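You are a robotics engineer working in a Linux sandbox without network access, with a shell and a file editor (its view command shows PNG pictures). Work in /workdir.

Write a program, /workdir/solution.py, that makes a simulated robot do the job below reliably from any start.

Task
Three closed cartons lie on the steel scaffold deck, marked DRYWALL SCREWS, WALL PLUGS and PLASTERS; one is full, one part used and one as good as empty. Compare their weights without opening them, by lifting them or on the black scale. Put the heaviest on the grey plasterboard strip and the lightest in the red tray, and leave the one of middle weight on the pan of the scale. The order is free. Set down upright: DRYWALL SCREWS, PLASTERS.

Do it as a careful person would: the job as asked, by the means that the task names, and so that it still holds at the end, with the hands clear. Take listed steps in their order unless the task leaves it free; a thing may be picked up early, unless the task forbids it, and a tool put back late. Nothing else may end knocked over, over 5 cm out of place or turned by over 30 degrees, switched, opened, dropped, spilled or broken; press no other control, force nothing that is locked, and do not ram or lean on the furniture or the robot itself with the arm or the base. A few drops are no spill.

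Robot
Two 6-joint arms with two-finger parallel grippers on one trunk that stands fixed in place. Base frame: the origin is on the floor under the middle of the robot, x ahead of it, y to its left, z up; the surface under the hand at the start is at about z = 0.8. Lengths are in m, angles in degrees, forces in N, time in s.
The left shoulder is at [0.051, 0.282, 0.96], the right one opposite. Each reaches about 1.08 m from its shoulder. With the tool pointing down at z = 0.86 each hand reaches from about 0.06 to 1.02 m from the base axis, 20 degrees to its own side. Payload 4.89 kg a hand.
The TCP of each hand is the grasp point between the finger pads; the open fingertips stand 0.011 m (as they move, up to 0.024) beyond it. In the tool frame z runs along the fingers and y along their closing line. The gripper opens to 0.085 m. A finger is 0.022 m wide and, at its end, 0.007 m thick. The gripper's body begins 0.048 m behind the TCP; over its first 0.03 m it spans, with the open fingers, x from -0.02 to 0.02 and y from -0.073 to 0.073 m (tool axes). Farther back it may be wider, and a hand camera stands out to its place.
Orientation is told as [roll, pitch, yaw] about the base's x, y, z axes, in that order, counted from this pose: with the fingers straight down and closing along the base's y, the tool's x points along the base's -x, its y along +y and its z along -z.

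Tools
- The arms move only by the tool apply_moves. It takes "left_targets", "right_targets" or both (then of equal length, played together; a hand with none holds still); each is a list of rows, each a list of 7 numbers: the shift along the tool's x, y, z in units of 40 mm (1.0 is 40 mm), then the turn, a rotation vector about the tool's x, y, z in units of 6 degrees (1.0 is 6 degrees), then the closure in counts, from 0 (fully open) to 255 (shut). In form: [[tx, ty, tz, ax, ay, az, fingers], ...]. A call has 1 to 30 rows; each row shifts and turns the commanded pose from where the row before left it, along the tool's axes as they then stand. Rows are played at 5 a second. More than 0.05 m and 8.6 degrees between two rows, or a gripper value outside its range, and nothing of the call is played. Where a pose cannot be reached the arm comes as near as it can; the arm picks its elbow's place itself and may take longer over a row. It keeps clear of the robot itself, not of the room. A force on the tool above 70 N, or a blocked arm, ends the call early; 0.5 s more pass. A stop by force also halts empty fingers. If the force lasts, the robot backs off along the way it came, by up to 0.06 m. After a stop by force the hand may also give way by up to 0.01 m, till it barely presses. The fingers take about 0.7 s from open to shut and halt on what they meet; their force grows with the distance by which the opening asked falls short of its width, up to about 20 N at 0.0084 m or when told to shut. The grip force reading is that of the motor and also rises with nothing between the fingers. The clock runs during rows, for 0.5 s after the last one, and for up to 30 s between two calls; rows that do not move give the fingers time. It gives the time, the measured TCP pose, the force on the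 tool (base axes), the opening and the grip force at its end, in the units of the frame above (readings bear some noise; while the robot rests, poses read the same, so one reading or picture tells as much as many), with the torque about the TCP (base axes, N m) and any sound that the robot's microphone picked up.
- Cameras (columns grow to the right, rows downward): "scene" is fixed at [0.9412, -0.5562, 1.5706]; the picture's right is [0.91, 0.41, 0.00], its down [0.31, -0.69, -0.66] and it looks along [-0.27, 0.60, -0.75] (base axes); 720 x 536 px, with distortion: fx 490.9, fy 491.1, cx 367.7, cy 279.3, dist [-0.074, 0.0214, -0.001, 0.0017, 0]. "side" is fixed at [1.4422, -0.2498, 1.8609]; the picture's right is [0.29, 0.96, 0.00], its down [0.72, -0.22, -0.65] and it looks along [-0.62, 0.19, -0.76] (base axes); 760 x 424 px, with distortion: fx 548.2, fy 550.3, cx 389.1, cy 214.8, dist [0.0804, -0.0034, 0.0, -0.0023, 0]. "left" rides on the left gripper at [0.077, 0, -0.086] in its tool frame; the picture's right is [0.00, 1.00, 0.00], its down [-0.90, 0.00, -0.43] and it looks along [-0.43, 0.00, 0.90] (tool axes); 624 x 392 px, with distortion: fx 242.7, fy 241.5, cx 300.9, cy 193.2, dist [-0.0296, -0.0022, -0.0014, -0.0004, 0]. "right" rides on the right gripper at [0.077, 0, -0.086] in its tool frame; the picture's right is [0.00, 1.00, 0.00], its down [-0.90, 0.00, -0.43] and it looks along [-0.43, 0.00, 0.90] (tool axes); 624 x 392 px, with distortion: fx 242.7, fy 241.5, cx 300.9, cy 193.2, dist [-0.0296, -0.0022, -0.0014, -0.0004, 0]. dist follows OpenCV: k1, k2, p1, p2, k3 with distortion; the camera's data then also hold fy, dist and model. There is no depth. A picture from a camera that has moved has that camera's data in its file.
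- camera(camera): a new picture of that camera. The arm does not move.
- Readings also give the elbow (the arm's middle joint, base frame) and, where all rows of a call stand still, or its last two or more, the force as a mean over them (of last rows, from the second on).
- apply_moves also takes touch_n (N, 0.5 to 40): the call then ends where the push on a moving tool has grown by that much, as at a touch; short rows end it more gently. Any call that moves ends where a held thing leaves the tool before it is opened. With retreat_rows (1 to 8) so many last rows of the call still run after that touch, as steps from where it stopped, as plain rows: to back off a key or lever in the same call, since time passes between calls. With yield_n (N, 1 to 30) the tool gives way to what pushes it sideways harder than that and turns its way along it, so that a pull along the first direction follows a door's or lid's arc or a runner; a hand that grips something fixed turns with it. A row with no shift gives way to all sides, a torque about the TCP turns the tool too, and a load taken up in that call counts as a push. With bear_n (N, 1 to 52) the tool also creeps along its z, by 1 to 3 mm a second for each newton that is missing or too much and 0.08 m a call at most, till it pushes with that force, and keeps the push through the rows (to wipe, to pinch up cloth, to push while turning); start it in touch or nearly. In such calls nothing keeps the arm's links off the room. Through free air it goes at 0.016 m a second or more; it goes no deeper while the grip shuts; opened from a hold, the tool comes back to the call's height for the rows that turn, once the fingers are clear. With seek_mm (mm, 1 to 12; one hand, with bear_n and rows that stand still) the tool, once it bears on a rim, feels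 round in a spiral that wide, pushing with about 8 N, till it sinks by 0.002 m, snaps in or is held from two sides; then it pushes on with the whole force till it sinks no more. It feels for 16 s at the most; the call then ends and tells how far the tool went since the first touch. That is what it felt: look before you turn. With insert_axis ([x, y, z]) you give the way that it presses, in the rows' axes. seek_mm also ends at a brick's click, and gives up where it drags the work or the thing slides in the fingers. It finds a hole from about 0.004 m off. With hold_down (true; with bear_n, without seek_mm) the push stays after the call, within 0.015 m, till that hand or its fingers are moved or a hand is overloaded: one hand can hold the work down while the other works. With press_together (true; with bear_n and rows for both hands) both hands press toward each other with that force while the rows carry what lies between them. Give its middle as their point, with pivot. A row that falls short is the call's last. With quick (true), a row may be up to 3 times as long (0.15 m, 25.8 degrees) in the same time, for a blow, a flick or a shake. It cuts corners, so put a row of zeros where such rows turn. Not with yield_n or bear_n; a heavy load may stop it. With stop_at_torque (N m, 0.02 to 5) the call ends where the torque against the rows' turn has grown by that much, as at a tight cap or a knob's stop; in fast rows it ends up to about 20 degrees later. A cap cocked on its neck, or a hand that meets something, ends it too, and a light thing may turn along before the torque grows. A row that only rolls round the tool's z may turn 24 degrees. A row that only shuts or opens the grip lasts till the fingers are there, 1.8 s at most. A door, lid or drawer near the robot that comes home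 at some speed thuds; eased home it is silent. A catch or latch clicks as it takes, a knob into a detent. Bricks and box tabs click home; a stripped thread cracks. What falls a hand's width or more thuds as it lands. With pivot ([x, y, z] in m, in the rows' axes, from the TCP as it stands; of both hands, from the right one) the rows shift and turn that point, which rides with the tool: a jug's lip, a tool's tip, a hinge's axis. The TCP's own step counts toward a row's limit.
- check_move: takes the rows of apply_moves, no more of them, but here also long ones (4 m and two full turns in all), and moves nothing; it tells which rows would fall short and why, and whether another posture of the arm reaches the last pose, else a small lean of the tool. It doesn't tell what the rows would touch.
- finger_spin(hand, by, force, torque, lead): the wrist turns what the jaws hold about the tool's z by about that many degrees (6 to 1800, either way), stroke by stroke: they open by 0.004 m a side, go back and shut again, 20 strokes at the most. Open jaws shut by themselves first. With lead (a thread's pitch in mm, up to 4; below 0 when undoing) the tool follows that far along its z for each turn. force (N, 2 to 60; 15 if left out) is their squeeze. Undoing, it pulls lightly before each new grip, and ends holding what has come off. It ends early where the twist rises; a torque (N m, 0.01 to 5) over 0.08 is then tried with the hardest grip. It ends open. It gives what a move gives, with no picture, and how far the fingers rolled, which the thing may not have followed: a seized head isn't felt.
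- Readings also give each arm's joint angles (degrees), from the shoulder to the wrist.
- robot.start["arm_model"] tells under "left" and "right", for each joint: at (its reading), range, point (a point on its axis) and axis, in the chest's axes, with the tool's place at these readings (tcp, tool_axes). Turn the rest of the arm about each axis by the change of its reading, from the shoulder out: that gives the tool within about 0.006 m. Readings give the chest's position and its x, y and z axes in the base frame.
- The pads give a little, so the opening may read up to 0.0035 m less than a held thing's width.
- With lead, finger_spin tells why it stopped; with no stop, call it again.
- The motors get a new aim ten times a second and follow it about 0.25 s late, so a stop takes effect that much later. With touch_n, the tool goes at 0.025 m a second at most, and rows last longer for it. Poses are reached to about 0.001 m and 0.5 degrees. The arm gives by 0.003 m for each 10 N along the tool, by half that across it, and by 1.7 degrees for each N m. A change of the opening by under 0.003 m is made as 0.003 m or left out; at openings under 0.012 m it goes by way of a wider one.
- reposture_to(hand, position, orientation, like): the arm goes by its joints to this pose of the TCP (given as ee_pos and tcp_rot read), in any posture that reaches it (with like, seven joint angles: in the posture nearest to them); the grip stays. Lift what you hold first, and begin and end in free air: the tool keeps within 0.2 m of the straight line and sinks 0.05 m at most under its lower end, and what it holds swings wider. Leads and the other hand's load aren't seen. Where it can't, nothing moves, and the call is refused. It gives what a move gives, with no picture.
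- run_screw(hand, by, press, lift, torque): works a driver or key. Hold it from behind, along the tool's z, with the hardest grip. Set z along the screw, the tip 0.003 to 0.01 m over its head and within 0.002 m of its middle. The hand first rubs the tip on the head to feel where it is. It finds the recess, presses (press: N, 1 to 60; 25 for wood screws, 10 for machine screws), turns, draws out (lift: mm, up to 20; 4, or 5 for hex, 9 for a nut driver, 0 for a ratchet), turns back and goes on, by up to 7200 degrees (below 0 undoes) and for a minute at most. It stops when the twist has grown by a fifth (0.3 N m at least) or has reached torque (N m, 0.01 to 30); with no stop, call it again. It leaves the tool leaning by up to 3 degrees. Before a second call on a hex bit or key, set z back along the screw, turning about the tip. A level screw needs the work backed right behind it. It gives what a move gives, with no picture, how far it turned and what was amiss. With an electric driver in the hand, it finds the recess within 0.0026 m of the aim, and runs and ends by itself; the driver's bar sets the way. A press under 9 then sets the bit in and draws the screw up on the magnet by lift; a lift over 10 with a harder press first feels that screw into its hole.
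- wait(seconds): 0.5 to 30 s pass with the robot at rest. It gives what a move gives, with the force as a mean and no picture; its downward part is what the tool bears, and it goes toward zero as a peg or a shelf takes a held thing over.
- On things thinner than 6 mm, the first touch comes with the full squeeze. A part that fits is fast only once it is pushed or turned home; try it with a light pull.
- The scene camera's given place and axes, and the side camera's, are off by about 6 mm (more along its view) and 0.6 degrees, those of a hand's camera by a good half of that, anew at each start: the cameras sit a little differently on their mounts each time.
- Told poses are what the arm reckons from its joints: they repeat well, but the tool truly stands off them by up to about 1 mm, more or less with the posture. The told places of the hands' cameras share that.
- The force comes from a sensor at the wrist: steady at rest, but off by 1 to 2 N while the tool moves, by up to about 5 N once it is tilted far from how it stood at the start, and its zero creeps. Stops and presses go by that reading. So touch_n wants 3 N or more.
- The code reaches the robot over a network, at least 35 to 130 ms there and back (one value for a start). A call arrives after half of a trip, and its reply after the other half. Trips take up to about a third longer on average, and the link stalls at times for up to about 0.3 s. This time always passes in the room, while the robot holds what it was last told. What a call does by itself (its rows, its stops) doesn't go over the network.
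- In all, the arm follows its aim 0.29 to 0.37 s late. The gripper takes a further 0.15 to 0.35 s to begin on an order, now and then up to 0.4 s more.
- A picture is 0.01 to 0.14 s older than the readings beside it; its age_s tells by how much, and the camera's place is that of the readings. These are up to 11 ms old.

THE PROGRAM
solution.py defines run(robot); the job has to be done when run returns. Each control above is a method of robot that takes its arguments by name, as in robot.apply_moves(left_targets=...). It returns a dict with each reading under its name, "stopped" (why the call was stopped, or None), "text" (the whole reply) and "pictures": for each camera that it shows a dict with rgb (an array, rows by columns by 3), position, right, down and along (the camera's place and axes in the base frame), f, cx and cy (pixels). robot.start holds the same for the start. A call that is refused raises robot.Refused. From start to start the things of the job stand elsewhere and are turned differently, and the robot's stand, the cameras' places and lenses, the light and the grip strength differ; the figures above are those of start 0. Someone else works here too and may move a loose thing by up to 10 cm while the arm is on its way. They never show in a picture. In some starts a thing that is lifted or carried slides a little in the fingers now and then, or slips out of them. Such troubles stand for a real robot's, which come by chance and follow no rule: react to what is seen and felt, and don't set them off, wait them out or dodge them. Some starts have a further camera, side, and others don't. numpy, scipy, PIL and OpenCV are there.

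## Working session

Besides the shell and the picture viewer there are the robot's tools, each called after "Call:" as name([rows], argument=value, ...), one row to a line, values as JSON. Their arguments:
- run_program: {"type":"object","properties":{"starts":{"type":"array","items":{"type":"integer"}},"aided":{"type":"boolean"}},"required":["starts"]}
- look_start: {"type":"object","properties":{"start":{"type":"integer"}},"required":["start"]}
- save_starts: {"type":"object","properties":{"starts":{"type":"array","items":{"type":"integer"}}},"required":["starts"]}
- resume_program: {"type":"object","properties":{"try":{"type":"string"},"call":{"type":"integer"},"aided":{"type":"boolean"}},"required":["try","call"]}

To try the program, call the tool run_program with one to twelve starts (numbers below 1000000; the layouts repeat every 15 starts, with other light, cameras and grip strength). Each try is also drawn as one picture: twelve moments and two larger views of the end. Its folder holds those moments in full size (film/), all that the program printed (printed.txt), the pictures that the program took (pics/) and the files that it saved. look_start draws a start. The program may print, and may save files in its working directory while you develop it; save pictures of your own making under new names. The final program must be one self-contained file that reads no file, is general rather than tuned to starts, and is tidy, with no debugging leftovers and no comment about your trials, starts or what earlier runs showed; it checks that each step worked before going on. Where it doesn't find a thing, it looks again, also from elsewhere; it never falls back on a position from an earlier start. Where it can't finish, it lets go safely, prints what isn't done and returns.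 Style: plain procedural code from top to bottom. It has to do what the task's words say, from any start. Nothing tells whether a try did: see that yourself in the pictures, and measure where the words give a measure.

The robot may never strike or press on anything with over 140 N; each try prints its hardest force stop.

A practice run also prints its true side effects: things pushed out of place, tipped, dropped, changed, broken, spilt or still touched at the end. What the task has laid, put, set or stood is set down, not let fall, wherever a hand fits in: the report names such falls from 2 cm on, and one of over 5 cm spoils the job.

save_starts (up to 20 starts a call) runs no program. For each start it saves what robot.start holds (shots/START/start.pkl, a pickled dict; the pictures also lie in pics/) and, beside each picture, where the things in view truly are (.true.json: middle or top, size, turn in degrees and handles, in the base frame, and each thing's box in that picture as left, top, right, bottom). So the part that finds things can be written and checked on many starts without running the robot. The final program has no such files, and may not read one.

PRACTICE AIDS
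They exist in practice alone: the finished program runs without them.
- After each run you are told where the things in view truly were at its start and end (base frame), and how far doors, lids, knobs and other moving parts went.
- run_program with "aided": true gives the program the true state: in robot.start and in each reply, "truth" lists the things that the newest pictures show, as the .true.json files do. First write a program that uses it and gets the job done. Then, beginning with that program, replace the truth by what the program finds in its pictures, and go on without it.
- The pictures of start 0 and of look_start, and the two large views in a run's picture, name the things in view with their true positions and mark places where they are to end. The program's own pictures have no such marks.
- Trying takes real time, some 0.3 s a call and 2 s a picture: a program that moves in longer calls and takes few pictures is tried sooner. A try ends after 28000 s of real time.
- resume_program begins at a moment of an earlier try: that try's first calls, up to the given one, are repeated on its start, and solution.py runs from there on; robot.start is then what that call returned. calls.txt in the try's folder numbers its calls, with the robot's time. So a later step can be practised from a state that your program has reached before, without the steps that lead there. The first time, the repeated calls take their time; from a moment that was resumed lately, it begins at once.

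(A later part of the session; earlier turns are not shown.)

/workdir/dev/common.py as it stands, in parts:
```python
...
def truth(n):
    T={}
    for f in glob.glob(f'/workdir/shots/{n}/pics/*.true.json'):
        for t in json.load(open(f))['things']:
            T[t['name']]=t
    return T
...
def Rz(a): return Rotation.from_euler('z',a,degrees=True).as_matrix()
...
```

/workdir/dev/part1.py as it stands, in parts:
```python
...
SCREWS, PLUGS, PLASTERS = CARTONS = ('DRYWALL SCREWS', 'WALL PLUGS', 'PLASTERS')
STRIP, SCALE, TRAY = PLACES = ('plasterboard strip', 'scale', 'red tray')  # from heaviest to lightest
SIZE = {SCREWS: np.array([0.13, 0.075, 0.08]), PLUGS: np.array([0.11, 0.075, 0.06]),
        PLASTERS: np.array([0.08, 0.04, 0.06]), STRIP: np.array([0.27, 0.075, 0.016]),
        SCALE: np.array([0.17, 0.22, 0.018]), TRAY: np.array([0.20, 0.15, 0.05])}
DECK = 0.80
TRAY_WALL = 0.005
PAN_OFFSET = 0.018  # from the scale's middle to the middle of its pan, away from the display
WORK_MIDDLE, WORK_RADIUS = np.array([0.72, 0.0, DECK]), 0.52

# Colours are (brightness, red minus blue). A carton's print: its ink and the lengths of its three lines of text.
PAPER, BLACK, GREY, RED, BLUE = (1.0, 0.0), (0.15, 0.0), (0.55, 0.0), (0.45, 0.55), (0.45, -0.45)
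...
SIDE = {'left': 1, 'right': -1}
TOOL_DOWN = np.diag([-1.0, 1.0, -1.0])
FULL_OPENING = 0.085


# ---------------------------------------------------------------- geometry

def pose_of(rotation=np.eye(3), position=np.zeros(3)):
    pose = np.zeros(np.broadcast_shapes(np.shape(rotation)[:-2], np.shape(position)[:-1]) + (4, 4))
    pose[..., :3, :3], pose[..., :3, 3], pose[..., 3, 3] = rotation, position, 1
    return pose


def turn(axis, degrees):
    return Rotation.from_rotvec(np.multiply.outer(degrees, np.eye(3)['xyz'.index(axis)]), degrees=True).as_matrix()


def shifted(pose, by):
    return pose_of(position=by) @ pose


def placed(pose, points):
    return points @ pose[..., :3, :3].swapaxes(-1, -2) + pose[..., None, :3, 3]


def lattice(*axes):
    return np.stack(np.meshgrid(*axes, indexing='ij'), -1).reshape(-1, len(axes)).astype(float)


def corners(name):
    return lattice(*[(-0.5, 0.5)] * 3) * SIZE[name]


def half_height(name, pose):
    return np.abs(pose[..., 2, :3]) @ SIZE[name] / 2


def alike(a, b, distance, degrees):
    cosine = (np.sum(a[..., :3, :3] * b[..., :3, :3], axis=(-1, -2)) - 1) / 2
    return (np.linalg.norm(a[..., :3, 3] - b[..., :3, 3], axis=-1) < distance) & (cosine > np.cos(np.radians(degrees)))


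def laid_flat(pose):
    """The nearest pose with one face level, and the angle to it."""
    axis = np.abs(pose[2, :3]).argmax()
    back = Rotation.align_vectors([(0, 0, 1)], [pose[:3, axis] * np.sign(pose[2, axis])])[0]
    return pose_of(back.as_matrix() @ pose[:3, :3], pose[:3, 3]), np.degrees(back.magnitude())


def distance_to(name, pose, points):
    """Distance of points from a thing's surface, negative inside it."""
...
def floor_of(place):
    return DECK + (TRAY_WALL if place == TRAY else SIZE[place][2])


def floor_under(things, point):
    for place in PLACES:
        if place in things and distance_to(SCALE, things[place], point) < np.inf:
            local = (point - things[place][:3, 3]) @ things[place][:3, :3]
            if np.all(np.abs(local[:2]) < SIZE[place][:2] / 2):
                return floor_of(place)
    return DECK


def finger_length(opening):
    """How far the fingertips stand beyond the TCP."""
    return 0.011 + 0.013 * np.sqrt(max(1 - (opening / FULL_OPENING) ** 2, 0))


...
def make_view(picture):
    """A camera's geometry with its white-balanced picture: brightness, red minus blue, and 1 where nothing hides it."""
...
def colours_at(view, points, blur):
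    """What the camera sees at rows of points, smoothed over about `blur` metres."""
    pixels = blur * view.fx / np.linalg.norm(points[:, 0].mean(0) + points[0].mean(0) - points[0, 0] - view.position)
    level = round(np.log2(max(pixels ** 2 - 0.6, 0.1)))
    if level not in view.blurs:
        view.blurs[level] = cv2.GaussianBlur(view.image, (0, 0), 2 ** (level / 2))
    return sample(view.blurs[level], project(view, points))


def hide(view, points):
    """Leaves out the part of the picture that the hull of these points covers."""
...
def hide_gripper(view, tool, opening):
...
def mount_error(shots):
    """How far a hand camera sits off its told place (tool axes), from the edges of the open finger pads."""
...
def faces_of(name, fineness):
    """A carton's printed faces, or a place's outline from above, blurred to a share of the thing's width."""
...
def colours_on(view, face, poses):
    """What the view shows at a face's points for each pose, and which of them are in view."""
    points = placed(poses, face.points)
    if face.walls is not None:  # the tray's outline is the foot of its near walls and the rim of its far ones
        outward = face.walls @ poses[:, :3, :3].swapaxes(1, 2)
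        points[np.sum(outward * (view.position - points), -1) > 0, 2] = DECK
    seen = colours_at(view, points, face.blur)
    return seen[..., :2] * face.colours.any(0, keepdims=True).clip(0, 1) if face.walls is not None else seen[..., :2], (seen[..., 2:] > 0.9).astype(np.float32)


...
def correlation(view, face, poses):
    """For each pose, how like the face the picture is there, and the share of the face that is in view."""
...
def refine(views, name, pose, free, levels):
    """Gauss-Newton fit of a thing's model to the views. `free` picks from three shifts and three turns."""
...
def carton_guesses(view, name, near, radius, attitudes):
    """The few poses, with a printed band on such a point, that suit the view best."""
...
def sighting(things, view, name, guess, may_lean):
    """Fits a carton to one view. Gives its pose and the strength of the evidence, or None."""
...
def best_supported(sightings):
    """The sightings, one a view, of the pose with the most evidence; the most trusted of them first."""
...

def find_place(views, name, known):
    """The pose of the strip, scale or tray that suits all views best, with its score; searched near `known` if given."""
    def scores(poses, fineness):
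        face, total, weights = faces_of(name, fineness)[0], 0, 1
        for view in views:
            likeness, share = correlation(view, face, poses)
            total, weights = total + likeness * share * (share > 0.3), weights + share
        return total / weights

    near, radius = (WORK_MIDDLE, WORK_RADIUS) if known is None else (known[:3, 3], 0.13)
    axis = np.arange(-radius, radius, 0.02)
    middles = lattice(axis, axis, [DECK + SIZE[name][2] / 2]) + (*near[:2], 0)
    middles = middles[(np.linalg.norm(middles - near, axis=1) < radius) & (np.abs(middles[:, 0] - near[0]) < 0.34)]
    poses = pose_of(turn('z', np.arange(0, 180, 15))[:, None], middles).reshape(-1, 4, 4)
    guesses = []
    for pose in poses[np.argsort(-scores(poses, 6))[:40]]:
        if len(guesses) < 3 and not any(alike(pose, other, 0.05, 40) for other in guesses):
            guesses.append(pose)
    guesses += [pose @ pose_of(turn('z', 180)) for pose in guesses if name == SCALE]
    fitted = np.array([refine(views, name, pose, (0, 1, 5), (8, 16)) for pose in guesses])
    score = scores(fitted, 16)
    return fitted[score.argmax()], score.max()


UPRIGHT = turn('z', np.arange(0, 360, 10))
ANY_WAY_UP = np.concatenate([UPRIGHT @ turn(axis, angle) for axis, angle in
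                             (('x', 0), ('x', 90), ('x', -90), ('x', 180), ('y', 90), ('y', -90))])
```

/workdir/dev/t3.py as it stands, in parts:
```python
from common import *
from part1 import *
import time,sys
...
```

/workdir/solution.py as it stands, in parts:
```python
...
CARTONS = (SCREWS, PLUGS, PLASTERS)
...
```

```bash
cd /workdir/dev && python3 - <<'E'
s=open('part1.py').read()
s=s.replace('''    seen = colours_at(view, points, face.blur)
    return seen[..., :2] * face.colours.any(0, keepdims=True).clip(0, 1) if face.walls is not None else seen[..., :2], (seen[..., 2:] > 0.9).astype(np.float32)
''','''    seen = colours_at(view, points, face.blur)
    return seen[..., :2] * face.colours.any(0), (seen[..., 2:] > 0.9).astype(np.float32)
''')
s=s.replace('''        if place in things and distance_to(SCALE, things[place], point) < np.inf:
''','''        if place in things:
''')
s=s.replace("red minus blue","redness")
s=s.replace('''    pixels = blur * view.fx / np.linalg.norm(points[:, 0].mean(0) + points[0].mean(0) - points[0, 0] - view.position)
''','''    pixels = blur * view.fx / np.linalg.norm(points[::5, ::5].mean((0, 1)) - view.position)
''')
i=s.index('def find_place'); j=s.index('UPRIGHT = turn')
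s=s[:i]+'''def place_scores(views, name, poses, fineness):
    face, total, weights = faces_of(name, fineness)[0], 0, 1
    for view in views:
        likeness, share = correlation(view, face, poses)
        total, weights = total + likeness * share * (share > 0.3), weights + share
    return total / weights


def find_place(views, name, near, radius):
    """The pose of the strip, scale or tray that suits all views best, and its score."""
    axis = np.arange(-radius, radius, 0.02)
    middles = lattice(axis[np.abs(axis) < 0.34], axis, [DECK + SIZE[name][2] / 2]) + (*near[:2], 0)
    poses = pose_of(turn('z', np.arange(0, 180, 15))[:, None], middles).reshape(-1, 4, 4)
    guesses = []
    for pose in poses[np.argsort(-place_scores(views, name, poses, 6))[:40]]:
        if len(guesses) < 3 and not any(alike(pose, other, 0.05, 40) for other in guesses):
            guesses.append(pose)
    if name == SCALE:
        guesses += [pose @ pose_of(turn('z', 180)) for pose in guesses]
    fitted = np.array([refine(views, name, pose, (0, 1, 5), (8, 16)) for pose in guesses])
    scores = place_scores(views, name, fitted, 16)
    return fitted[scores.argmax()], scores.max()


'''+s[j:]
open('part1.py','w').write(s)
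E
cat > part2.py <<'E'


# ---------------------------------------------------------------- the arms

def tool_pose(position, angles=(0, 0, 0)):
    return pose_of(Rotation.from_euler('xyz', angles, degrees=True).as_matrix() @ TOOL_DOWN, position)


def angles_of(tool):
    return Rotation.from_matrix(tool[..., :3, :3] @ TOOL_DOWN).as_euler('xyz', degrees=True)


def tool_of(readings, hand):
    return tool_pose(readings[hand + '_ee_pos'], readings[hand + '_tcp_rot'])


def at_height(tool, height):
    return shifted(tool, np.multiply.outer(height - tool[..., 2, 3], (0, 0, 1)))


def path_between(start, end, shares):
    first, last = (np.r_[tool[:3, 3], angles_of(tool)] for tool in (start, end))
    path = first + np.outer(shares, last - first)
    return tool_pose(path[:, :3], path[:, 3:])


def wrist_joints(hand, tool):
    """The arm's joints from the hand up to the forearm, measured from the shoulder's axis."""
    wrist = tool[..., :3, 3] - 0.242 * tool[..., :3, 2] - SHOULDER * (1, SIDE[hand], 1)
    swing = SIDE[hand] * np.arcsin(np.minimum(0.133 / np.hypot(wrist[..., 0], wrist[..., 1]), 1))
    heading = np.arctan2(wrist[..., 1], wrist[..., 0]) + swing
    across = np.stack([-np.sin(heading), np.cos(heading), 0 * heading], -1)
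    ahead = np.cross(tool[..., :3, 2], across)
    bend = wrist - 0.1 * ahead / np.linalg.norm(ahead, axis=-1, keepdims=True)
    return wrist, bend, bend + SIDE[hand] * 0.133 * across


def within_reach(hand, tool):
    stretch = np.linalg.norm(wrist_joints(hand, tool)[2], axis=-1)
    return (stretch < ARM_LENGTH) & (np.abs(angles_of(tool)[..., 2]) < 120) & (tool[..., 2, 2] < -0.62)


def hide_arm(view, readings, hand):
    tool = tool_of(readings, hand)
    joints = [placed(tool, np.array([(0, 0, -0.04)]))[0],
              *(np.array(wrist_joints(hand, tool)) + SHOULDER * (1, SIDE[hand], 1)), readings[hand + '_elbow']]
    for ends in zip(joints, joints[1:]):
        hide(view, np.vstack([end + lattice(*[(-0.055, 0.055)] * 3) for end in ends]))


@lru_cache(None)
def gripper_shape(opening):
    """Points on the fingers, and on the rest of the hand with its camera, in the tool's frame."""
    tip = finger_length(max(opening - 0.016, 0))
    profile = ((0, 0), (0.008, 0), (0.014, 0.012), (0.014, 0.03), (0.014, 0.045), (0.032, 0.052))
    fingers = [(x, s * (opening / 2 + out), tip - up)
               for x in np.linspace(-0.012, 0.012, 5) for s in (-1, 1) for out, up in profile]
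    body = np.vstack([lattice((-0.02, 0.02), np.linspace(-0.07, 0.07, 7), (-0.048,)),
                      lattice((0.05, 0.075, 0.1), np.linspace(-0.045, 0.045, 4), (-0.07,)),
                      lattice((-0.045, 0.045), (-0.045, 0, 0.045), (-0.1, -0.15, -0.2))])
    return np.array(fingers), body


def carton_shape(name):
    """Points all over a carton's surface."""
    points = lattice(*[np.linspace(-0.5, 0.5, 5)] * 3)
    return points[np.abs(points).max(1) == 0.5] * SIZE[name]


def closure(opening):
    return int(np.clip(round(255 * (1 - opening / FULL_OPENING)), 0, 255))


def move(S, hand, target, step=0.04, touch=None):
    """Moves straight to a pose, at most `step` a row and easing in and out. True if nothing stopped it."""
    start = tool_of(S.now, hand)
    length = max(np.linalg.norm(target[:3, 3] - start[:3, 3]) / step,
                 np.abs(angles_of(target) - angles_of(start)).sum() / 7.5)
    count = int(length) + 3
    pace = np.minimum(np.minimum(np.arange(count) + 0.5, count - 0.5 - np.arange(count)) / 2, 1)
    path = path_between(start, target, np.r_[0, np.cumsum(pace) / pace.sum(), 1])
    steps = np.linalg.inv(path[:-1]) @ path[1:]
    turns = Rotation.from_matrix(steps[:, :3, :3]).as_rotvec(degrees=True)
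    rows = [[*row, closure(S.opening[hand])] for row in np.c_[steps[:, :3, 3] / 0.04, turns / 6].tolist()]
    for first in range(0, len(rows), 30):
        S.now = S.robot.apply_moves(**{hand + '_targets': rows[first:first + 30]}, **({'touch_n': touch} if touch else {}))
        if S.now['stopped']:
            return False
    return True


def move_up(S, hand, by, step=0.04, touch=None):
    return move(S, hand, shifted(tool_of(S.now, hand), (0, 0, by)), step, touch)


def set_jaws(S, hand, opening):
    S.opening[hand] = opening
    S.now = S.robot.apply_moves(**{hand + '_targets': [[0] * 6 + [closure(opening)]]})


def holding(S, hand):
    return S.now[hand + '_grasp_force'] > 2.5 and S.now[hand + '_width'] > S.opening[hand] + 0.0007


def load_on(S, hand):
    S.now = S.robot.wait(seconds=0.8)
    return -S.now[hand + '_mean force'][2]


def clear_height(S, skip=None, path=None):
    """A height above everything on the deck; of the cartons, those near the path count."""
    tops = [pose[2, 3] + half_height(name, pose) for name, pose in S.things.items() if name != skip
            and (path is None or np.linalg.norm(path[:, :2, 3] - pose[:2, 3], axis=1).min() < 0.2)]
    return max(tops + [DECK + CLUTTER_HEIGHT]) + 0.015


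def travel(S, hand, target):
    """Rises clear of everything and goes to the target, or to above it. True if nothing stopped it."""
    path = path_between(tool_of(S.now, hand), target, np.linspace(0, 1, 15))
    shape = np.vstack(gripper_shape(S.opening[hand]))
    name, step, margin = None, 0.045, 0.015
    if S.held:
        name, step, margin = S.held.name, 0.03, 0
        shape = np.vstack([shape, placed(np.linalg.inv(S.held.grasp), corners(name))])
    height = clear_height(S, name, path) + margin + np.max(path[:, 2, 3] - placed(path, shape)[..., 2].min(1))
    if path[0, 2, 3] < height - 0.005 and not move(S, hand, at_height(path[0], height), 0.025):
        return False
    return move(S, hand, at_height(target, max(height, target[2, 3])), step)


def go_to_station(S, hand, station):
    target = tool_pose(np.multiply(station, (1, SIDE[hand], 1)))
    if not alike(tool_of(S.now, hand), target, 0.01, 5):
        if not travel(S, hand, target):
            raise RuntimeError(f'the {hand} arm was stopped on its way')


# ---------------------------------------------------------------- looking

def take_pictures(S, cameras):
    return [(camera, S.robot.camera(camera=camera)['pictures'][camera], S.now) for camera in cameras]


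def views_of(S, pictures):
    """Views with the cameras' places corrected, and with the robot and its load left out."""
    views = []
    for camera, picture, readings in pictures:
        view = make_view(picture)
        view.camera = camera
        if camera in SIDE:
            view.position += tool_of(readings, camera)[:3, :3] @ S.mounts[camera]
            hide_gripper(view, tool_of(readings, camera), readings[camera + '_width'])
        else:
            view.position += S.mounts.get(camera, 0)
            view.trust = 0.3
            for hand in SIDE:
                hide_arm(view, readings, hand)
        if S.held:
            carton = tool_of(readings, S.held.hand) @ np.linalg.inv(S.held.grasp)
            hide(view, placed(carton, 1.15 * carton_shape(S.held.name)))
        views.append(view)
    return views


def find_carton(S, views, name, attitudes, near, radius, may_lean):
    others = {other: pose for other, pose in S.things.items() if other in CARTONS and other != name}
    known = [S.things[name]] if name in S.things else []
    seen = [sighting(S.things, view, name, guess, may_lean)
            for view in views for guess in known + carton_guesses(view, name, near, radius, attitudes)]
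    return best_supported(s for s in seen if s and all(distance_to(other, pose, s.pose[:3, 3]) > 0
                                                       for other, pose in others.items()))


def update_places(S, views, names):
    """Finds places that are not known yet and follows those that were moved. True if one has changed."""
    for view, name in product(views, CARTONS):
        if name in S.things and not (S.held and S.held.name == name):
            hide(view, placed(S.things[name], 1.1 * corners(name)))
    changed = False
    for name in names:
        known = S.things.get(name)
        if known is None:
            pose, score = find_place(views, name, WORK_MIDDLE, WORK_RADIUS)
            is_new = score > 0.4
        else:
            pose, score = find_place(views, name, known[:3, 3], 0.13)
            is_new = (score > max(place_scores(views, name, known[None], 16)[0] + 0.05, 0.25)
                      and not alike(pose, known, 0.012, 8))
        if is_new:
            S.things[name], changed = pose, True
    return changed


def survey(S):
    """Looks over the deck with all cameras, and from further places while something is missing."""
    pictures = []
    for stations in SURVEYS:
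        for station, hand in product(stations, sorted(SIDE, key=lambda h: h != S.last_hand)):
            S.opening[hand] = FULL_OPENING
            go_to_station(S, hand, station)
            pictures += take_pictures(S, [hand])
        pictures += take_pictures(S, S.fixed_cameras)
        for hand in set(SIDE) - set(S.mounts):
            own = [(hand, S.robot.start['pictures'][hand], S.robot.start)] + [p for p in pictures if p[0] == hand]
            S.mounts[hand] = mount_error([(make_view(picture), tool_of(readings, hand)) for _, picture, readings in own
                                          if readings[hand + '_width'] > FULL_OPENING - 0.001])
        views = views_of(S, pictures)
        earlier = {name: S.things.pop(name) for name in CARTONS if name in S.things}
        offsets = {camera: [] for camera in S.fixed_cameras if camera not in S.mounts}
        for name in CARTONS:
            if name in earlier:
                S.things[name] = earlier[name]
            steady = name not in S.unsettled and earlier.get(name, np.eye(4))[2, 2] > 0.99
            seen = find_carton(S, views, name, UPRIGHT, WORK_MIDDLE, WORK_RADIUS, False) if steady else []
            if len(seen) < 2:
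                seen = find_carton(S, views, name, ANY_WAY_UP, WORK_MIDDLE, WORK_RADIUS, True)
            S.things.pop(name, None)
            if len(seen) >= 2:
                S.things[name] = seen[0].pose
                for other in seen[1:]:
                    offsets.get(other.view.camera, []).append(seen[0].pose[:3, 3] - other.pose[:3, 3])
        S.mounts.update({camera: np.mean(found, 0) for camera, found in offsets.items() if found})
        update_places(S, views_of(S, pictures), PLACES)
        if len(S.things) == len(SIZE):
            break


def look_closely(S, hand, name):
    """Measures a carton and its neighbours with the hand's camera. True if the carton was seen."""
    views = views_of(S, take_pictures(S, [hand]))
    known = S.things[name]
    seen = find_carton(S, views, name, UPRIGHT @ laid_flat(known)[0][:3, :3], known[:3, 3], 0.16, name in S.unsettled)
    if seen:
        S.things[name] = seen[0].pose
    for other in CARTONS:
        if other != name and other in S.things:
            neighbour = sighting(S.things, views[0], other, S.things[other], other in S.unsettled)
            if neighbour and neighbour.evidence > 15 and alike(neighbour.pose, S.things[other], 0.02, 10):
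                S.things[other] = neighbour.pose
    return bool(seen)


# ---------------------------------------------------------------- planning

def room_around(S, name, points):
    """For each row of points, its least distance from all things but the named one."""
    return np.min([distance_to(other, pose, points).min(-1) for other, pose in S.things.items() if other != name], 0)


def gripper_room(S, name, tools, opening):
    points = placed(tools, np.vstack(gripper_shape(opening)))
    return np.minimum(room_around(S, name, points), points[..., 2].min(-1) - DECK + 0.003)


def crowding(room):
    return np.where(room < LEAST_ROOM, np.inf, 300 * np.maximum(0.009 - room, 0))


def usable(S, name, hand, cartons, grasps):
    """Whether the hand can hold the carton so, both where it rests and lifted clear."""
    tools = cartons @ grasps
    lift = clear_height(S, name) + half_height(name, cartons) - cartons[..., 2, 3]
    return within_reach(hand, tools) & within_reach(hand, at_height(tools, tools[..., 2, 3] + np.maximum(lift, 0.03)))


def grasp_options(S, name):
    """Every way to take the carton where it is, cheapest first. A grasp is the tool's pose in the carton's frame."""
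    carton, size, options = S.things[name], SIZE[name], []
    top = np.abs(carton[2, :3]).argmax()
    up = np.eye(3)[top] * np.sign(carton[2, top])
    lean, along, depth = lattice((0, -15, 15, -30, 30, -45, 45), np.arange(-2, 3) * 0.008, (0.03, 0.022, 0.014)).T
    for axis, sign in product(range(3), (1, -1)):
        if axis == top or size[axis] > FULL_OPENING - 0.004:
            continue
        closing = sign * np.eye(3)[axis]
        ahead = np.cross(closing, up)
        opening = min(size[axis] + 0.014, FULL_OPENING)
        grasps = pose_of(np.column_stack([ahead, closing, up]) @ turn('y', lean) @ TOOL_DOWN,
                         np.outer(along, ahead) + np.outer(size[top] / 2 - depth, up))
        tools = carton @ grasps
        costs = (np.abs(lean) / 15 + 50 * np.abs(along) + 50 * (0.03 - depth) + 4 * (opening - size[axis] < 0.008)
                 + np.abs(angles_of(tools)[:, 2]) / 400 + crowding(gripper_room(S, name, tools, opening))
                 + sum(2 * alike(tools, tool, 0.006, 10) for tool in S.failed_grasps))
        costs[distance_to(name, np.eye(4), placed(grasps, gripper_shape(opening)[1])).min(1) < 0.008] = np.inf
        for hand in SIDE:
            for k in np.flatnonzero(np.isfinite(costs) & usable(S, name, hand, carton, grasps)):
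                options.append(SimpleNamespace(name=name, hand=hand, grasp=grasps[k], width=size[axis], opening=opening,
                                               cost=costs[k] + 0.2 * (hand != S.last_hand)))
    return sorted(options, key=lambda option: option.cost)


def free_goals(S, name, poses, costs, wanted_room):
    """Those resting poses that keep clear of the other things, with a cost for being close to them."""
    points = placed(poses, carton_shape(name))
    floors = points[..., 2].min(1, keepdims=True)
    points[..., 2] = np.maximum(points[..., 2], floors + 0.012)
    room = room_around(S, name, points)
    keep = room > 0.006
    return poses[keep], (costs + 100 * np.maximum(wanted_room - room, 0))[keep]


def middle_of(S, place):
    return at_height(S.things[place] @ pose_of(position=(0, PAN_OFFSET * (place == SCALE), 0)), floor_of(place))


def goals_on(S, name, place):
    """Upright poses on a place, squared with it and near its middle."""
    yaws, along = lattice((0, 180) if place == STRIP else (0, 90, 180, 270),
                          np.linspace(-0.8, 0.8, 9) * TOLERANCE[place][0]).T
    poses = middle_of(S, place) @ pose_of(turn('z', yaws), np.outer(along, (1, 0, 0)) + SIZE[name] * (0, 0, 0.5))
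    return free_goals(S, name, poses, 60 * np.abs(along), 0)


def goals_on_deck(S, name, attitudes):
    """Poses on the bare deck, within the span of the things first seen on it and in reach of both arms."""
    spots = lattice(*(np.arange(low, high, 0.02) for low, high in zip(S.span.min(0), S.span.max(0))), [DECK + 0.14])
    spots = spots[[cv2.pointPolygonTest(S.span, (x, y), True) > -0.02 for x, y, _ in spots]]
    spots = spots[np.all([within_reach(hand, tool_pose(spots)) for hand in SIDE], 0)]
    turned = np.concatenate([turn('z', np.arange(0, 360, 30)) @ attitude for attitude in attitudes])
    poses = pose_of(turned[:, None], spots).reshape(-1, 4, 4)
    poses = at_height(poses, DECK + half_height(name, poses))
    poses, costs = free_goals(S, name, poses, np.zeros(len(poses)), 0)
    cartons = [distance_to(other, pose, placed(poses, carton_shape(name))).min(1)
               for other, pose in S.things.items() if other != name and other in CARTONS]
    return poses, costs + 100 * np.maximum(0.04 - np.min(cartons + [np.ones(len(poses))], 0), 0)


def best_goal(S, option, start, goals):
    """The cheapest of the goals to which this grasp can bring the carton, as (cost, pose)."""
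    poses, costs = goals
    keep = usable(S, option.name, option.hand, poses, option.grasp) if len(poses) else []
    if not np.any(keep):
        return np.inf, None
    poses, tools = poses[keep], poses[keep] @ option.grasp
    costs = (costs[keep] + np.abs(angles_of(tools) - angles_of(start @ option.grasp)).sum(1) / 300
             + np.linalg.norm(poses[:, :3, 3] - start[:3, 3], axis=1))
    few = np.argsort(costs)[:40]
    costs = costs[few] + crowding(gripper_room(S, option.name, tools[few], option.opening))
    return costs.min(), poses[few[costs.argmin()]]


def plan(S, name, goals, place=None):
    """The cheapest grasp and goal for moving a carton, or None. Passing over other cartons costs extra."""
    best, start = None, S.things[name]
    for option in grasp_options(S, name):
        if best and option.cost >= best.cost:
            break
        cost, goal = best_goal(S, option, start, goals)
        if option.cost + cost < (best.cost if best else np.inf):
            best = SimpleNamespace(**{**vars(option), 'cost': option.cost + cost, 'goal': goal, 'place': place})
    if best:
        way = np.linspace(start[:3, 3], best.goal[:3, 3], 12)
        best.cost += sum(2 * (distance_to(other, pose, way).min() < SIZE[name][0] / 2)
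                         for other, pose in S.things.items() if other in CARTONS and other != name)
    return best


def stands_in(S, name, place):
    if name not in S.things or place not in S.things or name in S.unsettled:
        return False
    local = np.linalg.inv(middle_of(S, place)) @ S.things[name]
    offset = local[:3, 3] - SIZE[name] * (0, 0, 0.5)
    return local[2, 2] > 0.99 and np.all(np.abs(offset) < (*TOLERANCE[place], 0.01))


def destinations(S):
    return dict(zip(sorted(S.weights, key=S.weights.get, reverse=True), PLACES)) if len(S.weights) == 3 else {}


def next_job(S):
    """What to move next: weigh, else deliver, else bring a carton into better reach or out of the way."""
    known = [name for name in CARTONS if name in S.things]
    if len(S.weights) < 3:
        pending = [name for name in known if name not in S.weights]
        jobs = [plan(S, name, (S.things[name][None], np.zeros(1))) for name in pending if name not in S.unsettled]
    else:
        wanted = {name: place for name, place in destinations(S).items() if name in known and place in S.things}
        pending = [name for name, place in wanted.items() if not stands_in(S, name, place)]
        jobs = [plan(S, name, goals_on(S, name, wanted[name]), wanted[name]) for name in pending]
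    if any(jobs) or not pending:
        return min(filter(None, jobs), key=lambda job: job.cost, default=None)
    gaps = {name: min(distance_to(other, S.things[other], placed(S.things[name], carton_shape(name))).min()
                      for other in pending) for name in known}
    for name in pending + sorted((n for n in known if n not in pending and gaps[n] < 0.05), key=gaps.get):
        on_end = [turn('y', 90), turn('y', -90)] if S.things[name][2, 2] < 0.7 else []
        for attitudes in filter(len, ([np.eye(3)], on_end, [laid_flat(S.things[name])[0][:3, :3]])):
            job = plan(S, name, goals_on_deck(S, name, attitudes))
            if job:
                return job
    return None


# ---------------------------------------------------------------- handling a carton

def approach(S, job):
    """Brings the open fingers just over the carton and measures it twice. True if the planned grasp still suits."""
    hand, name = job.hand, job.name
    go_to_station(S, 'left' if hand == 'right' else 'right', PARKED)
    S.opening[hand], S.last_hand = FULL_OPENING, hand
    for close in (False, True):
        expected = S.things[name]
        tool = expected @ job.grasp
        if close:
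            S.opening[hand] = job.opening
            top = expected[2, 3] + half_height(name, expected)
            arrived = move(S, hand, backed_off(tool, top + 0.032 - tool[2, 3]), 0.02, touch=6)
        else:
            arrived = travel(S, hand, shifted(tool, (0, 0, 0.07)))
        if not arrived or not (look_closely(S, hand, name) or expected[2, 2] < 0.7):
            survey(S)
            return False
        if not alike(S.things[name], expected, *((0.005, 4) if close else (0.012, 8))):
            return False
    return gripper_room(S, name, S.things[name] @ job.grasp, job.opening) > LEAST_ROOM - 0.001


def backed_off(tool, by):
    """The pose that much higher along the faces that the fingers close on."""
    way = (0, 0, 1) - tool[2, 1] * tool[:3, 1]
    return shifted(tool, by * way / way[2])


def pick_up(S, job):
    """Takes the carton, as gently as its weight allows, and weighs it if that is still to do. True if it is held."""
    hand, name = job.hand, job.name
    tool = S.things[name] @ job.grasp
    move(S, hand, backed_off(tool, tool_of(S.now, hand)[2, 3] - tool[2, 3]), 0.01)
    move(S, hand, tool, 0.005, touch=5)
    if not alike(tool_of(S.now, hand), tool, 0.005, 3):
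        S.failed_grasps.append(tool)
        return False
    empty = load_on(S, hand)
    set_jaws(S, hand, job.width - GENTLE_SQUEEZE)
    if not holding(S, hand) or abs(S.now[hand + '_width'] - job.width) > 0.005:
        S.failed_grasps.append(tool)
        return False
    S.held = job
    weight = S.weights.get(name)
    if weight is None:
        move_up(S, hand, 0.005, 0.005)
        weight = load_on(S, hand) - empty
    if weight > 2:
        set_jaws(S, hand, job.width - FIRM_SQUEEZE)
    if name not in S.weights:
        # Both readings follow a move downward, so that the sensor's lag is the same in them.
        lifted = move_up(S, hand, 0.026, 0.01) and move_up(S, hand, -0.005, 0.005)
        weight = load_on(S, hand) - empty
        if lifted and holding(S, hand):
            S.weights[name] = weight
            print(f'{name} weighs {max(weight, 0):.1f} N')
    return holding(S, hand)


def lower(S, hand, height):
    """Lowers the held carton until it rests, expecting that at this TCP height. Gives how much higher it was."""
    for goal, step in ((height + 0.01, 0.005), (height - 0.03, 0.002)):
        tool = tool_of(S.now, hand)
        if tool[2, 3] > goal + 0.002 and not move(S, hand, at_height(tool, goal), step, touch=3.5):
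            break
    return tool_of(S.now, hand)[2, 3] - height


def let_go(S, hand, opening):
    set_jaws(S, hand, opening)
    S.held = None
    tool = tool_of(S.now, hand)
    move(S, hand, backed_off(tool, 0.065), 0.02)


def put_down(S, job):
    """Carries the held carton to its goal and rests it there. True if it rests at the height expected."""
    hand, name, goal = job.hand, job.name, job.goal
    origin = S.things[name]
    if alike(goal, origin, 0.02, 10):
        goal = origin
    for attempt in range(5):
        target = goal @ job.grasp
        if goal is not origin or attempt:
            travel(S, hand, target)
        if not holding(S, hand):
            return False
        if job.place and update_places(S, views_of(S, take_pictures(S, [*S.fixed_cameras, hand])), [job.place]):
            cost, goal = best_goal(S, job, origin, goals_on(S, name, job.place))
        else:
            error = lower(S, hand, target[2, 3])
            if error < 0.012 or goal is origin or not holding(S, hand):
                return abs(error) < 0.012 and holding(S, hand)
            cost = np.inf
        if cost == np.inf or attempt == 3:
            goal, job.place = origin, None
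    return False


def do_job(S, job):
    if not approach(S, job):
        return
    done = pick_up(S, job) and put_down(S, job)
    if S.held:
        S.unsettled.add(job.name)
    if done:
        S.unsettled.discard(job.name)
        S.things[job.name] = laid_flat(tool_of(S.now, job.hand) @ np.linalg.inv(job.grasp))[0]
    let_go(S, job.hand, job.opening)
    if not (done and (look_closely(S, job.hand, job.name) or S.things[job.name][2, 2] < 0.7)):
        survey(S)


def run(robot):
    S = SimpleNamespace(robot=robot, now=robot.start, things={}, weights={}, mounts={}, held=None, last_hand='right',
                        unsettled=set(), failed_grasps=[], opening=dict.fromkeys(SIDE, FULL_OPENING),
                        fixed_cameras=[camera for camera in robot.start['pictures'] if camera not in SIDE])
    try:
        survey(S)
        middles = [pose[:2, 3] for pose in S.things.values()] or [WORK_MIDDLE[:2]]
        S.span = cv2.convexHull(np.float32(middles))[:, 0]
        for _ in range(MOST_JOBS):
            job = next_job(S)
            if job is None:
                survey(S)
                job = next_job(S)
            if job is None:
                break
            do_job(S, job)
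    except (robot.Refused, RuntimeError) as trouble:
        print('Stopped early:', trouble)
        if S.held:
            lower(S, S.held.hand, DECK)
            let_go(S, S.held.hand, S.held.opening)

    for name in [*CARTONS, *PLACES]:
        place = destinations(S).get(name)
        if name not in S.things:
            print(f'Not done: {name} was not found')
        elif name in CARTONS and place is None:
            print(f'Not done: {name} is not sorted, as not all cartons were weighed')
        elif name in CARTONS:
            print(f'{name} stands on the {place}' if stands_in(S, name, place) else f'Not done: {name} is not on the {place}')
E
python3 - <<'E'
s=open('/workdir/dev/part1.py').read()
s=s.replace('''FULL_OPENING = 0.085
''','''FULL_OPENING = 0.085
SHOULDER, ARM_LENGTH = np.array([0.06, 0.42, 0.96]), 0.812  # of the left arm; the right one is its mirror image
GENTLE_SQUEEZE, FIRM_SQUEEZE = 0.0045, 0.0105  # by how much the jaws are set narrower than a carton
LEAST_ROOM = 0.003
PARKED = (0.56, 0.46, 1.06)
SURVEYS = (((0.78, 0.22, 1.12), (0.56, 0.22, 1.15)), ((0.66, 0.36, 1.15), (0.45, 0.15, 1.05)))
MOST_JOBS = 40
''')
s=s.replace('''TRAY_WALL = 0.005
''','''CLUTTER_HEIGHT = 0.075  # of the tools that lie about
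TRAY_WALL = 0.005
TOLERANCE = {STRIP: (0.055, 0.018), SCALE: (0.025, 0.025), TRAY: (0.05, 0.04)}  # of a carton's middle, along and across
''')
open('/workdir/dev/part1.py','w').write(s)
E
cat part1.py part2.py > main.py
cat > wrap.py <<'E'


# ---- development wrapper
import pickle, time as _time
_NAME={SCREWS:'drywall screw box',PLUGS:'wall plug box',PLASTERS:'plaster box',STRIP:'plasterboard strip',SCALE:'bench scale',TRAY:'reject tray'}
_T={}; _S=[None]; _LOG=[]; _N=[0]
def _note(r,what):
    for t in r.get('truth',[]) or []:
        for n,k in _NAME.items():
            if t['name']==k:
                old=_T.get(n); S=_S[0]
                if old and not (S and S.held and S.held.name==n) and (np.linalg.norm(np.subtract(old['centre'],t['centre']))>.004 or abs((old['yaw']-t['yaw']+180)%360-180)>3):
                    print('   !! moved',n,old['centre'],old['yaw'],'->',t['centre'],t['yaw'],t['tilt'],what)
                _T[n]=t
class _Proxy:
    def __init__(s,robot): s._r=robot; s.start=robot.start; s.Refused=robot.Refused; _LOG.append(('start',{},robot.start)); _note(robot.start,'start')
    def __getattr__(s,k):
        def f(**kw):
            r=getattr(s._r,k)(**kw); _LOG.append((k,kw,r)); _N[0]+=1; _note(r,k)
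            if k!='camera':
                S=_S[0]; h='left' if 'left_targets' in kw else 'right' if 'right_targets' in kw else S.last_hand; ex=''
                if S and S.held and S.held.name in _T:
                    t=_T[S.held.name]; tool=tool_of(r,S.held.hand); c=tool@np.linalg.inv(S.held.grasp)
                    ex='held %s tilt %s'%(np.round(1000*tool[:3,:3].T@(np.array(t['centre'])-c[:3,3])),t['tilt'])
                import sys; fr=sys._getframe(1); names=[]
                while fr and len(names)<3: names.append(fr.f_code.co_name); fr=fr.f_back
                print(' ',_N[0],r['time_s'],h[0],'<'.join(n for n in names if n[0]!='_'),r[h+'_ee_pos'],r[h+'_tcp_rot'],'F',r[h+'_ft_force'],'w',r[h+'_width'],r[h+'_grasp_force'],ex,(r['stopped'] or '')[:70],[l[:150] for l in r['text'].split('\n') if ':' not in l or 'sound' in l or 'short' in l or 'reach' in l] or '')
            return r
        return f
def _err(S,names):
    out=[]
    for n in names:
        if n not in S.things: out.append(n[:6]+' MISSING')
        elif n in _T:
            p=S.things[n]; t=_T[n]; per=180 if n in (STRIP,TRAY) else 360
            out.append('%s %s y%.1f t%.0f/%s'%(n[:6],np.round(1000*(p[:3,3]-t['centre']),1),(np.degrees(np.arctan2(p[1,0],p[0,0]))-t['yaw']+per/2)%per-per/2,np.degrees(np.arccos(np.clip(p[2,2],-1,1))),t['tilt']))
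        else: out.append('%s at %s up %s'%(n[:6],np.round(S.things[n][:3,3],3),np.round(S.things[n][2,:3],2)))
    return ' | '.join(out)
def _wrap(name,after):
    f=globals()[name]
    def _g(S,*a,**k):
        _S[0]=S; t0=_time.process_time(); r=f(S,*a,**k); m=after(S,r,*a)
        if m: print(name.upper(),m,'%.1fs'%(_time.process_time()-t0))
        return r
    globals()[name]=_g
_wrap('survey',lambda S,r:_err(S,SIZE))
_wrap('look_closely',lambda S,r,h,n:'%s %s'%(r,_err(S,[n]+[c for c in CARTONS if c!=n])))
_wrap('update_places',lambda S,r,v,names:'%s %s'%(r,_err(S,names)) if len(names)==1 else '')
_wrap('next_job',lambda S,j:'None' if j is None else '%s %s -> %s goal %s tool %s cost %.2f grasp %s room %.4f'%(j.name,j.hand,j.place,np.round(j.goal[:3,3],3),np.round(angles_of(j.goal@j.grasp)),j.cost,np.round(j.grasp[:3,3],3),gripper_room(S,j.name,S.things[j.name]@j.grasp,j.opening)))
_wrap('lower',lambda S,r,*a:'%.4f'%r)
_wrap('approach',lambda S,r,*a:'' if r else 'False')
_wrap('pick_up',lambda S,r,*a:'' if r else 'False')
_wrap('put_down',lambda S,r,*a:'' if r else 'False')
_run=run
def run(robot):
    try: _run(_Proxy(robot))
    finally:
        if not hasattr(robot,'offline'):
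            for k,kw,r in _LOG:
                for p in r.get('pictures',{}).values(): p['rgb']=cv2.imencode('.png',np.asarray(p['rgb']))[1]
            pickle.dump([(k,kw,dict(r)) for k,kw,r in _LOG],open('log.pkl','wb'))
E
cat > t5.py <<'E'
from common import *
import main as M, time
from main import *
NAME={SCREWS:'drywall screw box',PLUGS:'wall plug box',PLASTERS:'plaster box',STRIP:'plasterboard strip',SCALE:'bench scale',TRAY:'reject tray'}
np.set_printoptions(precision=3,suppress=True)
for n in range(15):
    T=truth(n); things={}
    for k,v in NAME.items():
        t=T[v]; things[k]=pose_of(Rz(t['yaw']),[*t['centre'][:2],DECK+SIZE[k][2]/2])
    S=SimpleNamespace(things=things,weights={},held=None,last_hand='right',unsettled=set(),failed_grasps=[])
    S.span=cv2.convexHull(np.float32([p[:2,3] for p in things.values()]))[:,0]
    print('layout',n); t0=time.time()
    for i in range(12):
        j=next_job(S)
        if j is None: break
        a=angles_of(S.things[j.name]@j.grasp); b=angles_of(j.goal@j.grasp)
        mv=np.linalg.norm(j.goal-S.things[j.name])>1e-6
        print('   %-6s %-5s %-6s'%(j.name[:6],j.hand,(j.place or ('SPOT' if mv else 'weigh'))[:6]),'cost %.1f room %.0f along %.0f depth %.0f lean %.0f yaw %.0f->%.0f'%(j.cost,1000*gripper_room(S,j.name,S.things[j.name]@j.grasp,j.opening),1000*j.grasp[0,3],1000*(SIZE[j.name][2]/2-j.grasp[2,3]),a[1],a[2],b[2]),(np.linalg.inv(middle_of(S,j.place))@j.goal)[:2,3] if j.place else j.goal[:2,3] if mv else '') if (mv or j.cost>.5) else None
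        S.weights[j.name]={SCREWS:10,PLUGS:5,PLASTERS:0}[j.name]; S.things[j.name]=j.goal; S.last_hand=j.hand
    print('   done',[bool(stands_in(S,c,p)) for c,p in destinations(S).items()],'%.1fs'%(time.time()-t0))
E
python3 t5.py
```

```text
layout 0
   DRYWAL right plaste cost 1.4 room 32 along 0 depth 30 lean -15 yaw 2->58 [0. 0.]
   PLASTE right red tr cost 0.9 room 18 along 0 depth 22 lean 0 yaw -8->-0 [0. 0.]
   WALL P left  scale  cost 1.3 room 14 along -8 depth 30 lean 0 yaw -90->-90 [0. 0.]
   done [True, True, True] 0.3s
layout 1
   PLASTE right weigh  cost 1.3 room 11 along 8 depth 14 lean 0 yaw 35->35 
   WALL P right weigh  cost 1.9 room 9 along 16 depth 30 lean 15 yaw -3->-3 
   DRYWAL right plaste cost 1.4 room 18 along 0 depth 30 lean -15 yaw 0->58 [0. 0.]
   WALL P left  scale  cost 0.7 room 14 along 0 depth 30 lean 0 yaw -3->0 [0. 0.]
   PLASTE right red tr cost 1.3 room 18 along 0 depth 22 lean 0 yaw 35->0 [0. 0.]
   done [True, True, True] 0.3s
layout 2
   PLASTE right weigh  cost 1.6 room 12 along 16 depth 14 lean 0 yaw 15->15 
   DRYWAL right plaste cost 0.8 room 34 along 0 depth 30 lean 0 yaw -51->58 [0. 0.]
   WALL P left  scale  cost 0.9 room 14 along 0 depth 30 lean 0 yaw 89->90 [0. 0.]
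   PLASTE right red tr cost 1.2 room 18 along 0 depth 22 lean 0 yaw 15->0 [0. 0.]
   done [True, True, True] 0.3s
layout 3
   PLASTE right weigh  cost 2.2 room 11 along 16 depth 22 lean -15 yaw -20->-20 
   DRYWAL right plaste cost 0.4 room 34 along 0 depth 30 lean 0 yaw 35->58 [0. 0.]
   WALL P left  scale  cost 2.7 room 14 along 0 depth 30 lean 0 yaw 1->0 [0. 0.]
   PLASTE right red tr cost 3.1 room 18 along 0 depth 22 lean 0 yaw -20->-0 [0. 0.]
   done [True, True, True] 0.3s
layout 4
   DRYWAL right plaste cost 0.6 room 34 along 0 depth 30 lean 0 yaw 39->58 [0. 0.]
   WALL P left  scale  cost 0.9 room 14 along 0 depth 30 lean 0 yaw 79->90 [0. 0.]
   PLASTE right red tr cost 5.3 room 15 along 0 depth 22 lean -30 yaw 31->-0 [0. 0.]
   done [True, True, True] 0.3s
layout 5
   DRYWAL right plaste cost 0.4 room 34 along 0 depth 30 lean 0 yaw 58->58 [0. 0.]
   WALL P left  scale  cost 2.8 room 14 along 0 depth 30 lean 0 yaw -17->-0 [0. 0.]
   PLASTE right red tr cost 3.1 room 18 along 0 depth 22 lean 0 yaw 5->-0 [0. 0.]
   done [True, True, True] 0.3s
layout 6
   DRYWAL right weigh  cost 2.4 room 13 along -8 depth 30 lean 0 yaw -2->-2 
   WALL P left  scale  cost 2.8 room 14 along 0 depth 30 lean 0 yaw 19->0 [0. 0.]
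   DRYWAL right plaste cost 3.0 room 13 along -8 depth 30 lean 0 yaw -2->58 [0. 0.]
   PLASTE right red tr cost 3.0 room 18 along 0 depth 22 lean 0 yaw -88->-90 [0. 0.]
   done [True, True, True] 0.3s
layout 7
   PLASTE right weigh  cost 2.7 room 8 along 16 depth 22 lean 15 yaw -17->-17 
   DRYWAL right plaste cost 1.6 room 29 along 0 depth 30 lean -15 yaw -40->58 [0. 0.]
   PLASTE right red tr cost 0.9 room 18 along 0 depth 22 lean 0 yaw -17->0 [0. 0.]
   WALL P left  scale  cost 0.7 room 14 along 0 depth 30 lean 0 yaw -1->0 [0. 0.]
   done [True, True, True] 0.3s
layout 8
   PLASTE right weigh  cost 1.6 room 12 along 16 depth 14 lean 0 yaw 9->9 
   DRYWAL right plaste cost 0.8 room 34 along 0 depth 30 lean 0 yaw -56->58 [0. 0.]
   PLASTE right red tr cost 0.9 room 18 along 0 depth 22 lean 0 yaw 9->0 [0. 0.]
   WALL P left  scale  cost 0.7 room 14 along 0 depth 30 lean 0 yaw 5->-0 [0. 0.]
   done [True, True, True] 0.3s
layout 9
   DRYWAL left  plaste cost 0.4 room 34 along 0 depth 30 lean 0 yaw 16->58 [-0.  0.]
   WALL P left  scale  cost 0.7 room 14 along 0 depth 30 lean 0 yaw 80->90 [0. 0.]
   PLASTE right red tr cost 8.4 room 12 along 0 depth 30 lean -15 yaw 59->90 [0. 0.]
   done [True, True, True] 0.3s
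layout 10
   DRYWAL right weigh  cost 2.5 room 9 along 8 depth 30 lean 0 yaw -5->-5 
   PLASTE right red tr cost 1.0 room 18 along 0 depth 22 lean 0 yaw 76->90 [0. 0.]
   WALL P right scale  cost 2.7 room 14 along 0 depth 30 lean 0 yaw -83->-90 [0. 0.]
   DRYWAL right plaste cost 0.5 room 34 along 0 depth 30 lean 0 yaw -5->58 [0. 0.]
   done [True, True, True] 0.2s
layout 11
   DRYWAL right plaste cost 0.4 room 21 along 0 depth 30 lean 0 yaw -6->58 [-0.  0.]
   PLASTE right red tr cost 1.0 room 18 along 0 depth 22 lean 0 yaw -78->-90 [0. 0.]
   WALL P left  scale  cost 0.9 room 14 along 0 depth 30 lean 0 yaw 43->0 [0. 0.]
   done [True, True, True] 0.3s
layout 12
   DRYWAL right plaste cost 0.6 room 34 along 0 depth 30 lean 0 yaw 33->58 [0. 0.]
   WALL P left  scale  cost 0.9 room 14 along 0 depth 30 lean 0 yaw 89->90 [0. 0.]
   PLASTE right red tr cost 5.3 room 15 along 0 depth 22 lean 30 yaw -83->-91 [0. 0.]
   done [True, True, True] 0.4s
layout 13
   PLASTE right weigh  cost 6.2 room 14 along 0 depth 30 lean 0 yaw -90->-90 
   DRYWAL right plaste cost 1.4 room 32 along 0 depth 30 lean -15 yaw 40->58 [0. 0.]
   PLASTE right red tr cost 0.9 room 18 along 0 depth 22 lean 0 yaw 0->0 [0. 0.]
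   WALL P left  scale  cost 0.9 room 14 along 0 depth 30 lean 0 yaw -63->-90 [0. 0.]
   done [True, True, True] 0.3s
layout 14
   PLASTE right weigh  cost 1.4 room 11 along 8 depth 14 lean 0 yaw 71->71 
   PLASTE right red tr cost 1.6 room 8 along 0 depth 14 lean 0 yaw 71->90 [0. 0.]
   DRYWAL right plaste cost 1.5 room 32 along 0 depth 30 lean -15 yaw 4->58 [0. 0.]
   WALL P left  scale  cost 0.8 room 14 along 0 depth 30 lean 0 yaw -29->0 [0. 0.]
   done [True, True, True] 0.2s
```

```bash
cd /workdir/dev && python3 - <<'E'
s=open('main.py').read()
s=s.replace("if axis == top or size[axis] > FULL_OPENING - 0.004:","if axis == top or size[axis] > max(FULL_OPENING - 0.008, np.delete(size, top).min()):")
s=s.replace(" + 4 * (opening - size[axis] < 0.008)","")
s=s.replace("300 * np.maximum(0.009 - room, 0)","250 * np.maximum(0.008 - room, 0)")
open('main.py','w').write(s)
E
rm part1.py part2.py; sed -i 's/from part1 import/from main import/' t3.py
python3 t5.py | grep -A6 -E "layout (1|4|6|9|10|12|13)$" | cut -c1-120
sed -i "s/if not hasattr(robot,'offline'):/if type(robot).__name__!='Replay':/" wrap.py
cat > mk.sh <<'E'
#!/bin/bash
cd /workdir/dev; if [ "$1" = final ]; then cp main.py ../solution.py; else cat main.py wrap.py $2 > ../solution.py; fi; python3 -m py_compile ../solution.py; rm -rf ../__pycache__
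E
chmod +x mk.sh; ./mk.sh dev
```

```text
layout 1
   PLASTE right weigh  cost 1.3 room 11 along 8 depth 14 lean 0 yaw 35->35 
   WALL P right weigh  cost 1.8 room 9 along 16 depth 30 lean 15 yaw -3->-3 
   DRYWAL right plaste cost 1.4 room 18 along 0 depth 30 lean -15 yaw 0->58 [0. 0.]
   WALL P left  scale  cost 0.7 room 14 along 0 depth 30 lean 0 yaw -3->0 [0. 0.]
   PLASTE right red tr cost 1.0 room 10 along 0 depth 30 lean 0 yaw 35->0 [0. 0.]
   done [True, True, True] 0.2s
--
layout 4
   DRYWAL right plaste cost 0.6 room 34 along 0 depth 30 lean 0 yaw 39->58 [0. 0.]
   WALL P left  scale  cost 0.9 room 14 along 0 depth 30 lean 0 yaw 79->90 [0. 0.]
   PLASTE right red tr cost 5.3 room 15 along 0 depth 22 lean -30 yaw 31->-0 [0. 0.]
   done [True, True, True] 0.2s
layout 5
   DRYWAL right plaste cost 0.4 room 34 along 0 depth 30 lean 0 yaw 58->58 [0. 0.]
--
layout 6
   DRYWAL right weigh  cost 2.4 room 13 along -8 depth 30 lean 0 yaw -2->-2 
   WALL P left  scale  cost 2.8 room 14 along 0 depth 30 lean 0 yaw 19->0 [0. 0.]
   PLASTE right red tr cost 3.0 room 10 along 0 depth 30 lean 0 yaw -88->-90 [0. 0.]
   DRYWAL right plaste cost 0.4 room 34 along 0 depth 30 lean 0 yaw -2->58 [0. 0.]
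   done [True, True, True] 0.2s
layout 7
--
layout 9
   DRYWAL left  plaste cost 0.4 room 34 along 0 depth 30 lean 0 yaw 16->58 [-0.  0.]
   WALL P left  scale  cost 0.7 room 14 along 0 depth 30 lean 0 yaw 80->90 [0. 0.]
   PLASTE left  red tr cost 10.2 room 5 along -8 depth 14 lean -45 yaw -31->-90 [-0.04  0.  ]
   done [True, True, True] 0.2s
layout 10
   DRYWAL right weigh  cost 2.4 room 9 along 8 depth 30 lean 0 yaw -5->-5 
   PLASTE right red tr cost 0.8 room 10 along 0 depth 30 lean 0 yaw 76->90 [0. 0.]
   WALL P right scale  cost 2.7 room 14 along 0 depth 30 lean 0 yaw -83->-90 [0. 0.]
   DRYWAL right plaste cost 0.5 room 34 along 0 depth 30 lean 0 yaw -5->58 [0. 0.]
   done [True, True, True] 0.2s
layout 11
--
layout 12
   DRYWAL right plaste cost 0.6 room 34 along 0 depth 30 lean 0 yaw 33->58 [0. 0.]
   WALL P left  scale  cost 0.9 room 14 along 0 depth 30 lean 0 yaw 89->90 [0. 0.]
   PLASTE right red tr cost 5.3 room 15 along 0 depth 22 lean 30 yaw -83->-91 [0. 0.]
   done [True, True, True] 0.3s
layout 13
   PLASTE left  weigh  cost 7.3 room 3 along 16 depth 30 lean 30 yaw 0->0 
   DRYWAL right plaste cost 1.6 room 32 along 0 depth 30 lean -15 yaw 40->58 [0. 0.]
   PLASTE right red tr cost 0.6 room 10 along 0 depth 30 lean 0 yaw 0->0 [0. 0.]
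   WALL P left  scale  cost 0.9 room 14 along 0 depth 30 lean 0 yaw -63->-90 [0. 0.]
   done [True, True, True] 0.2s
layout 14
```

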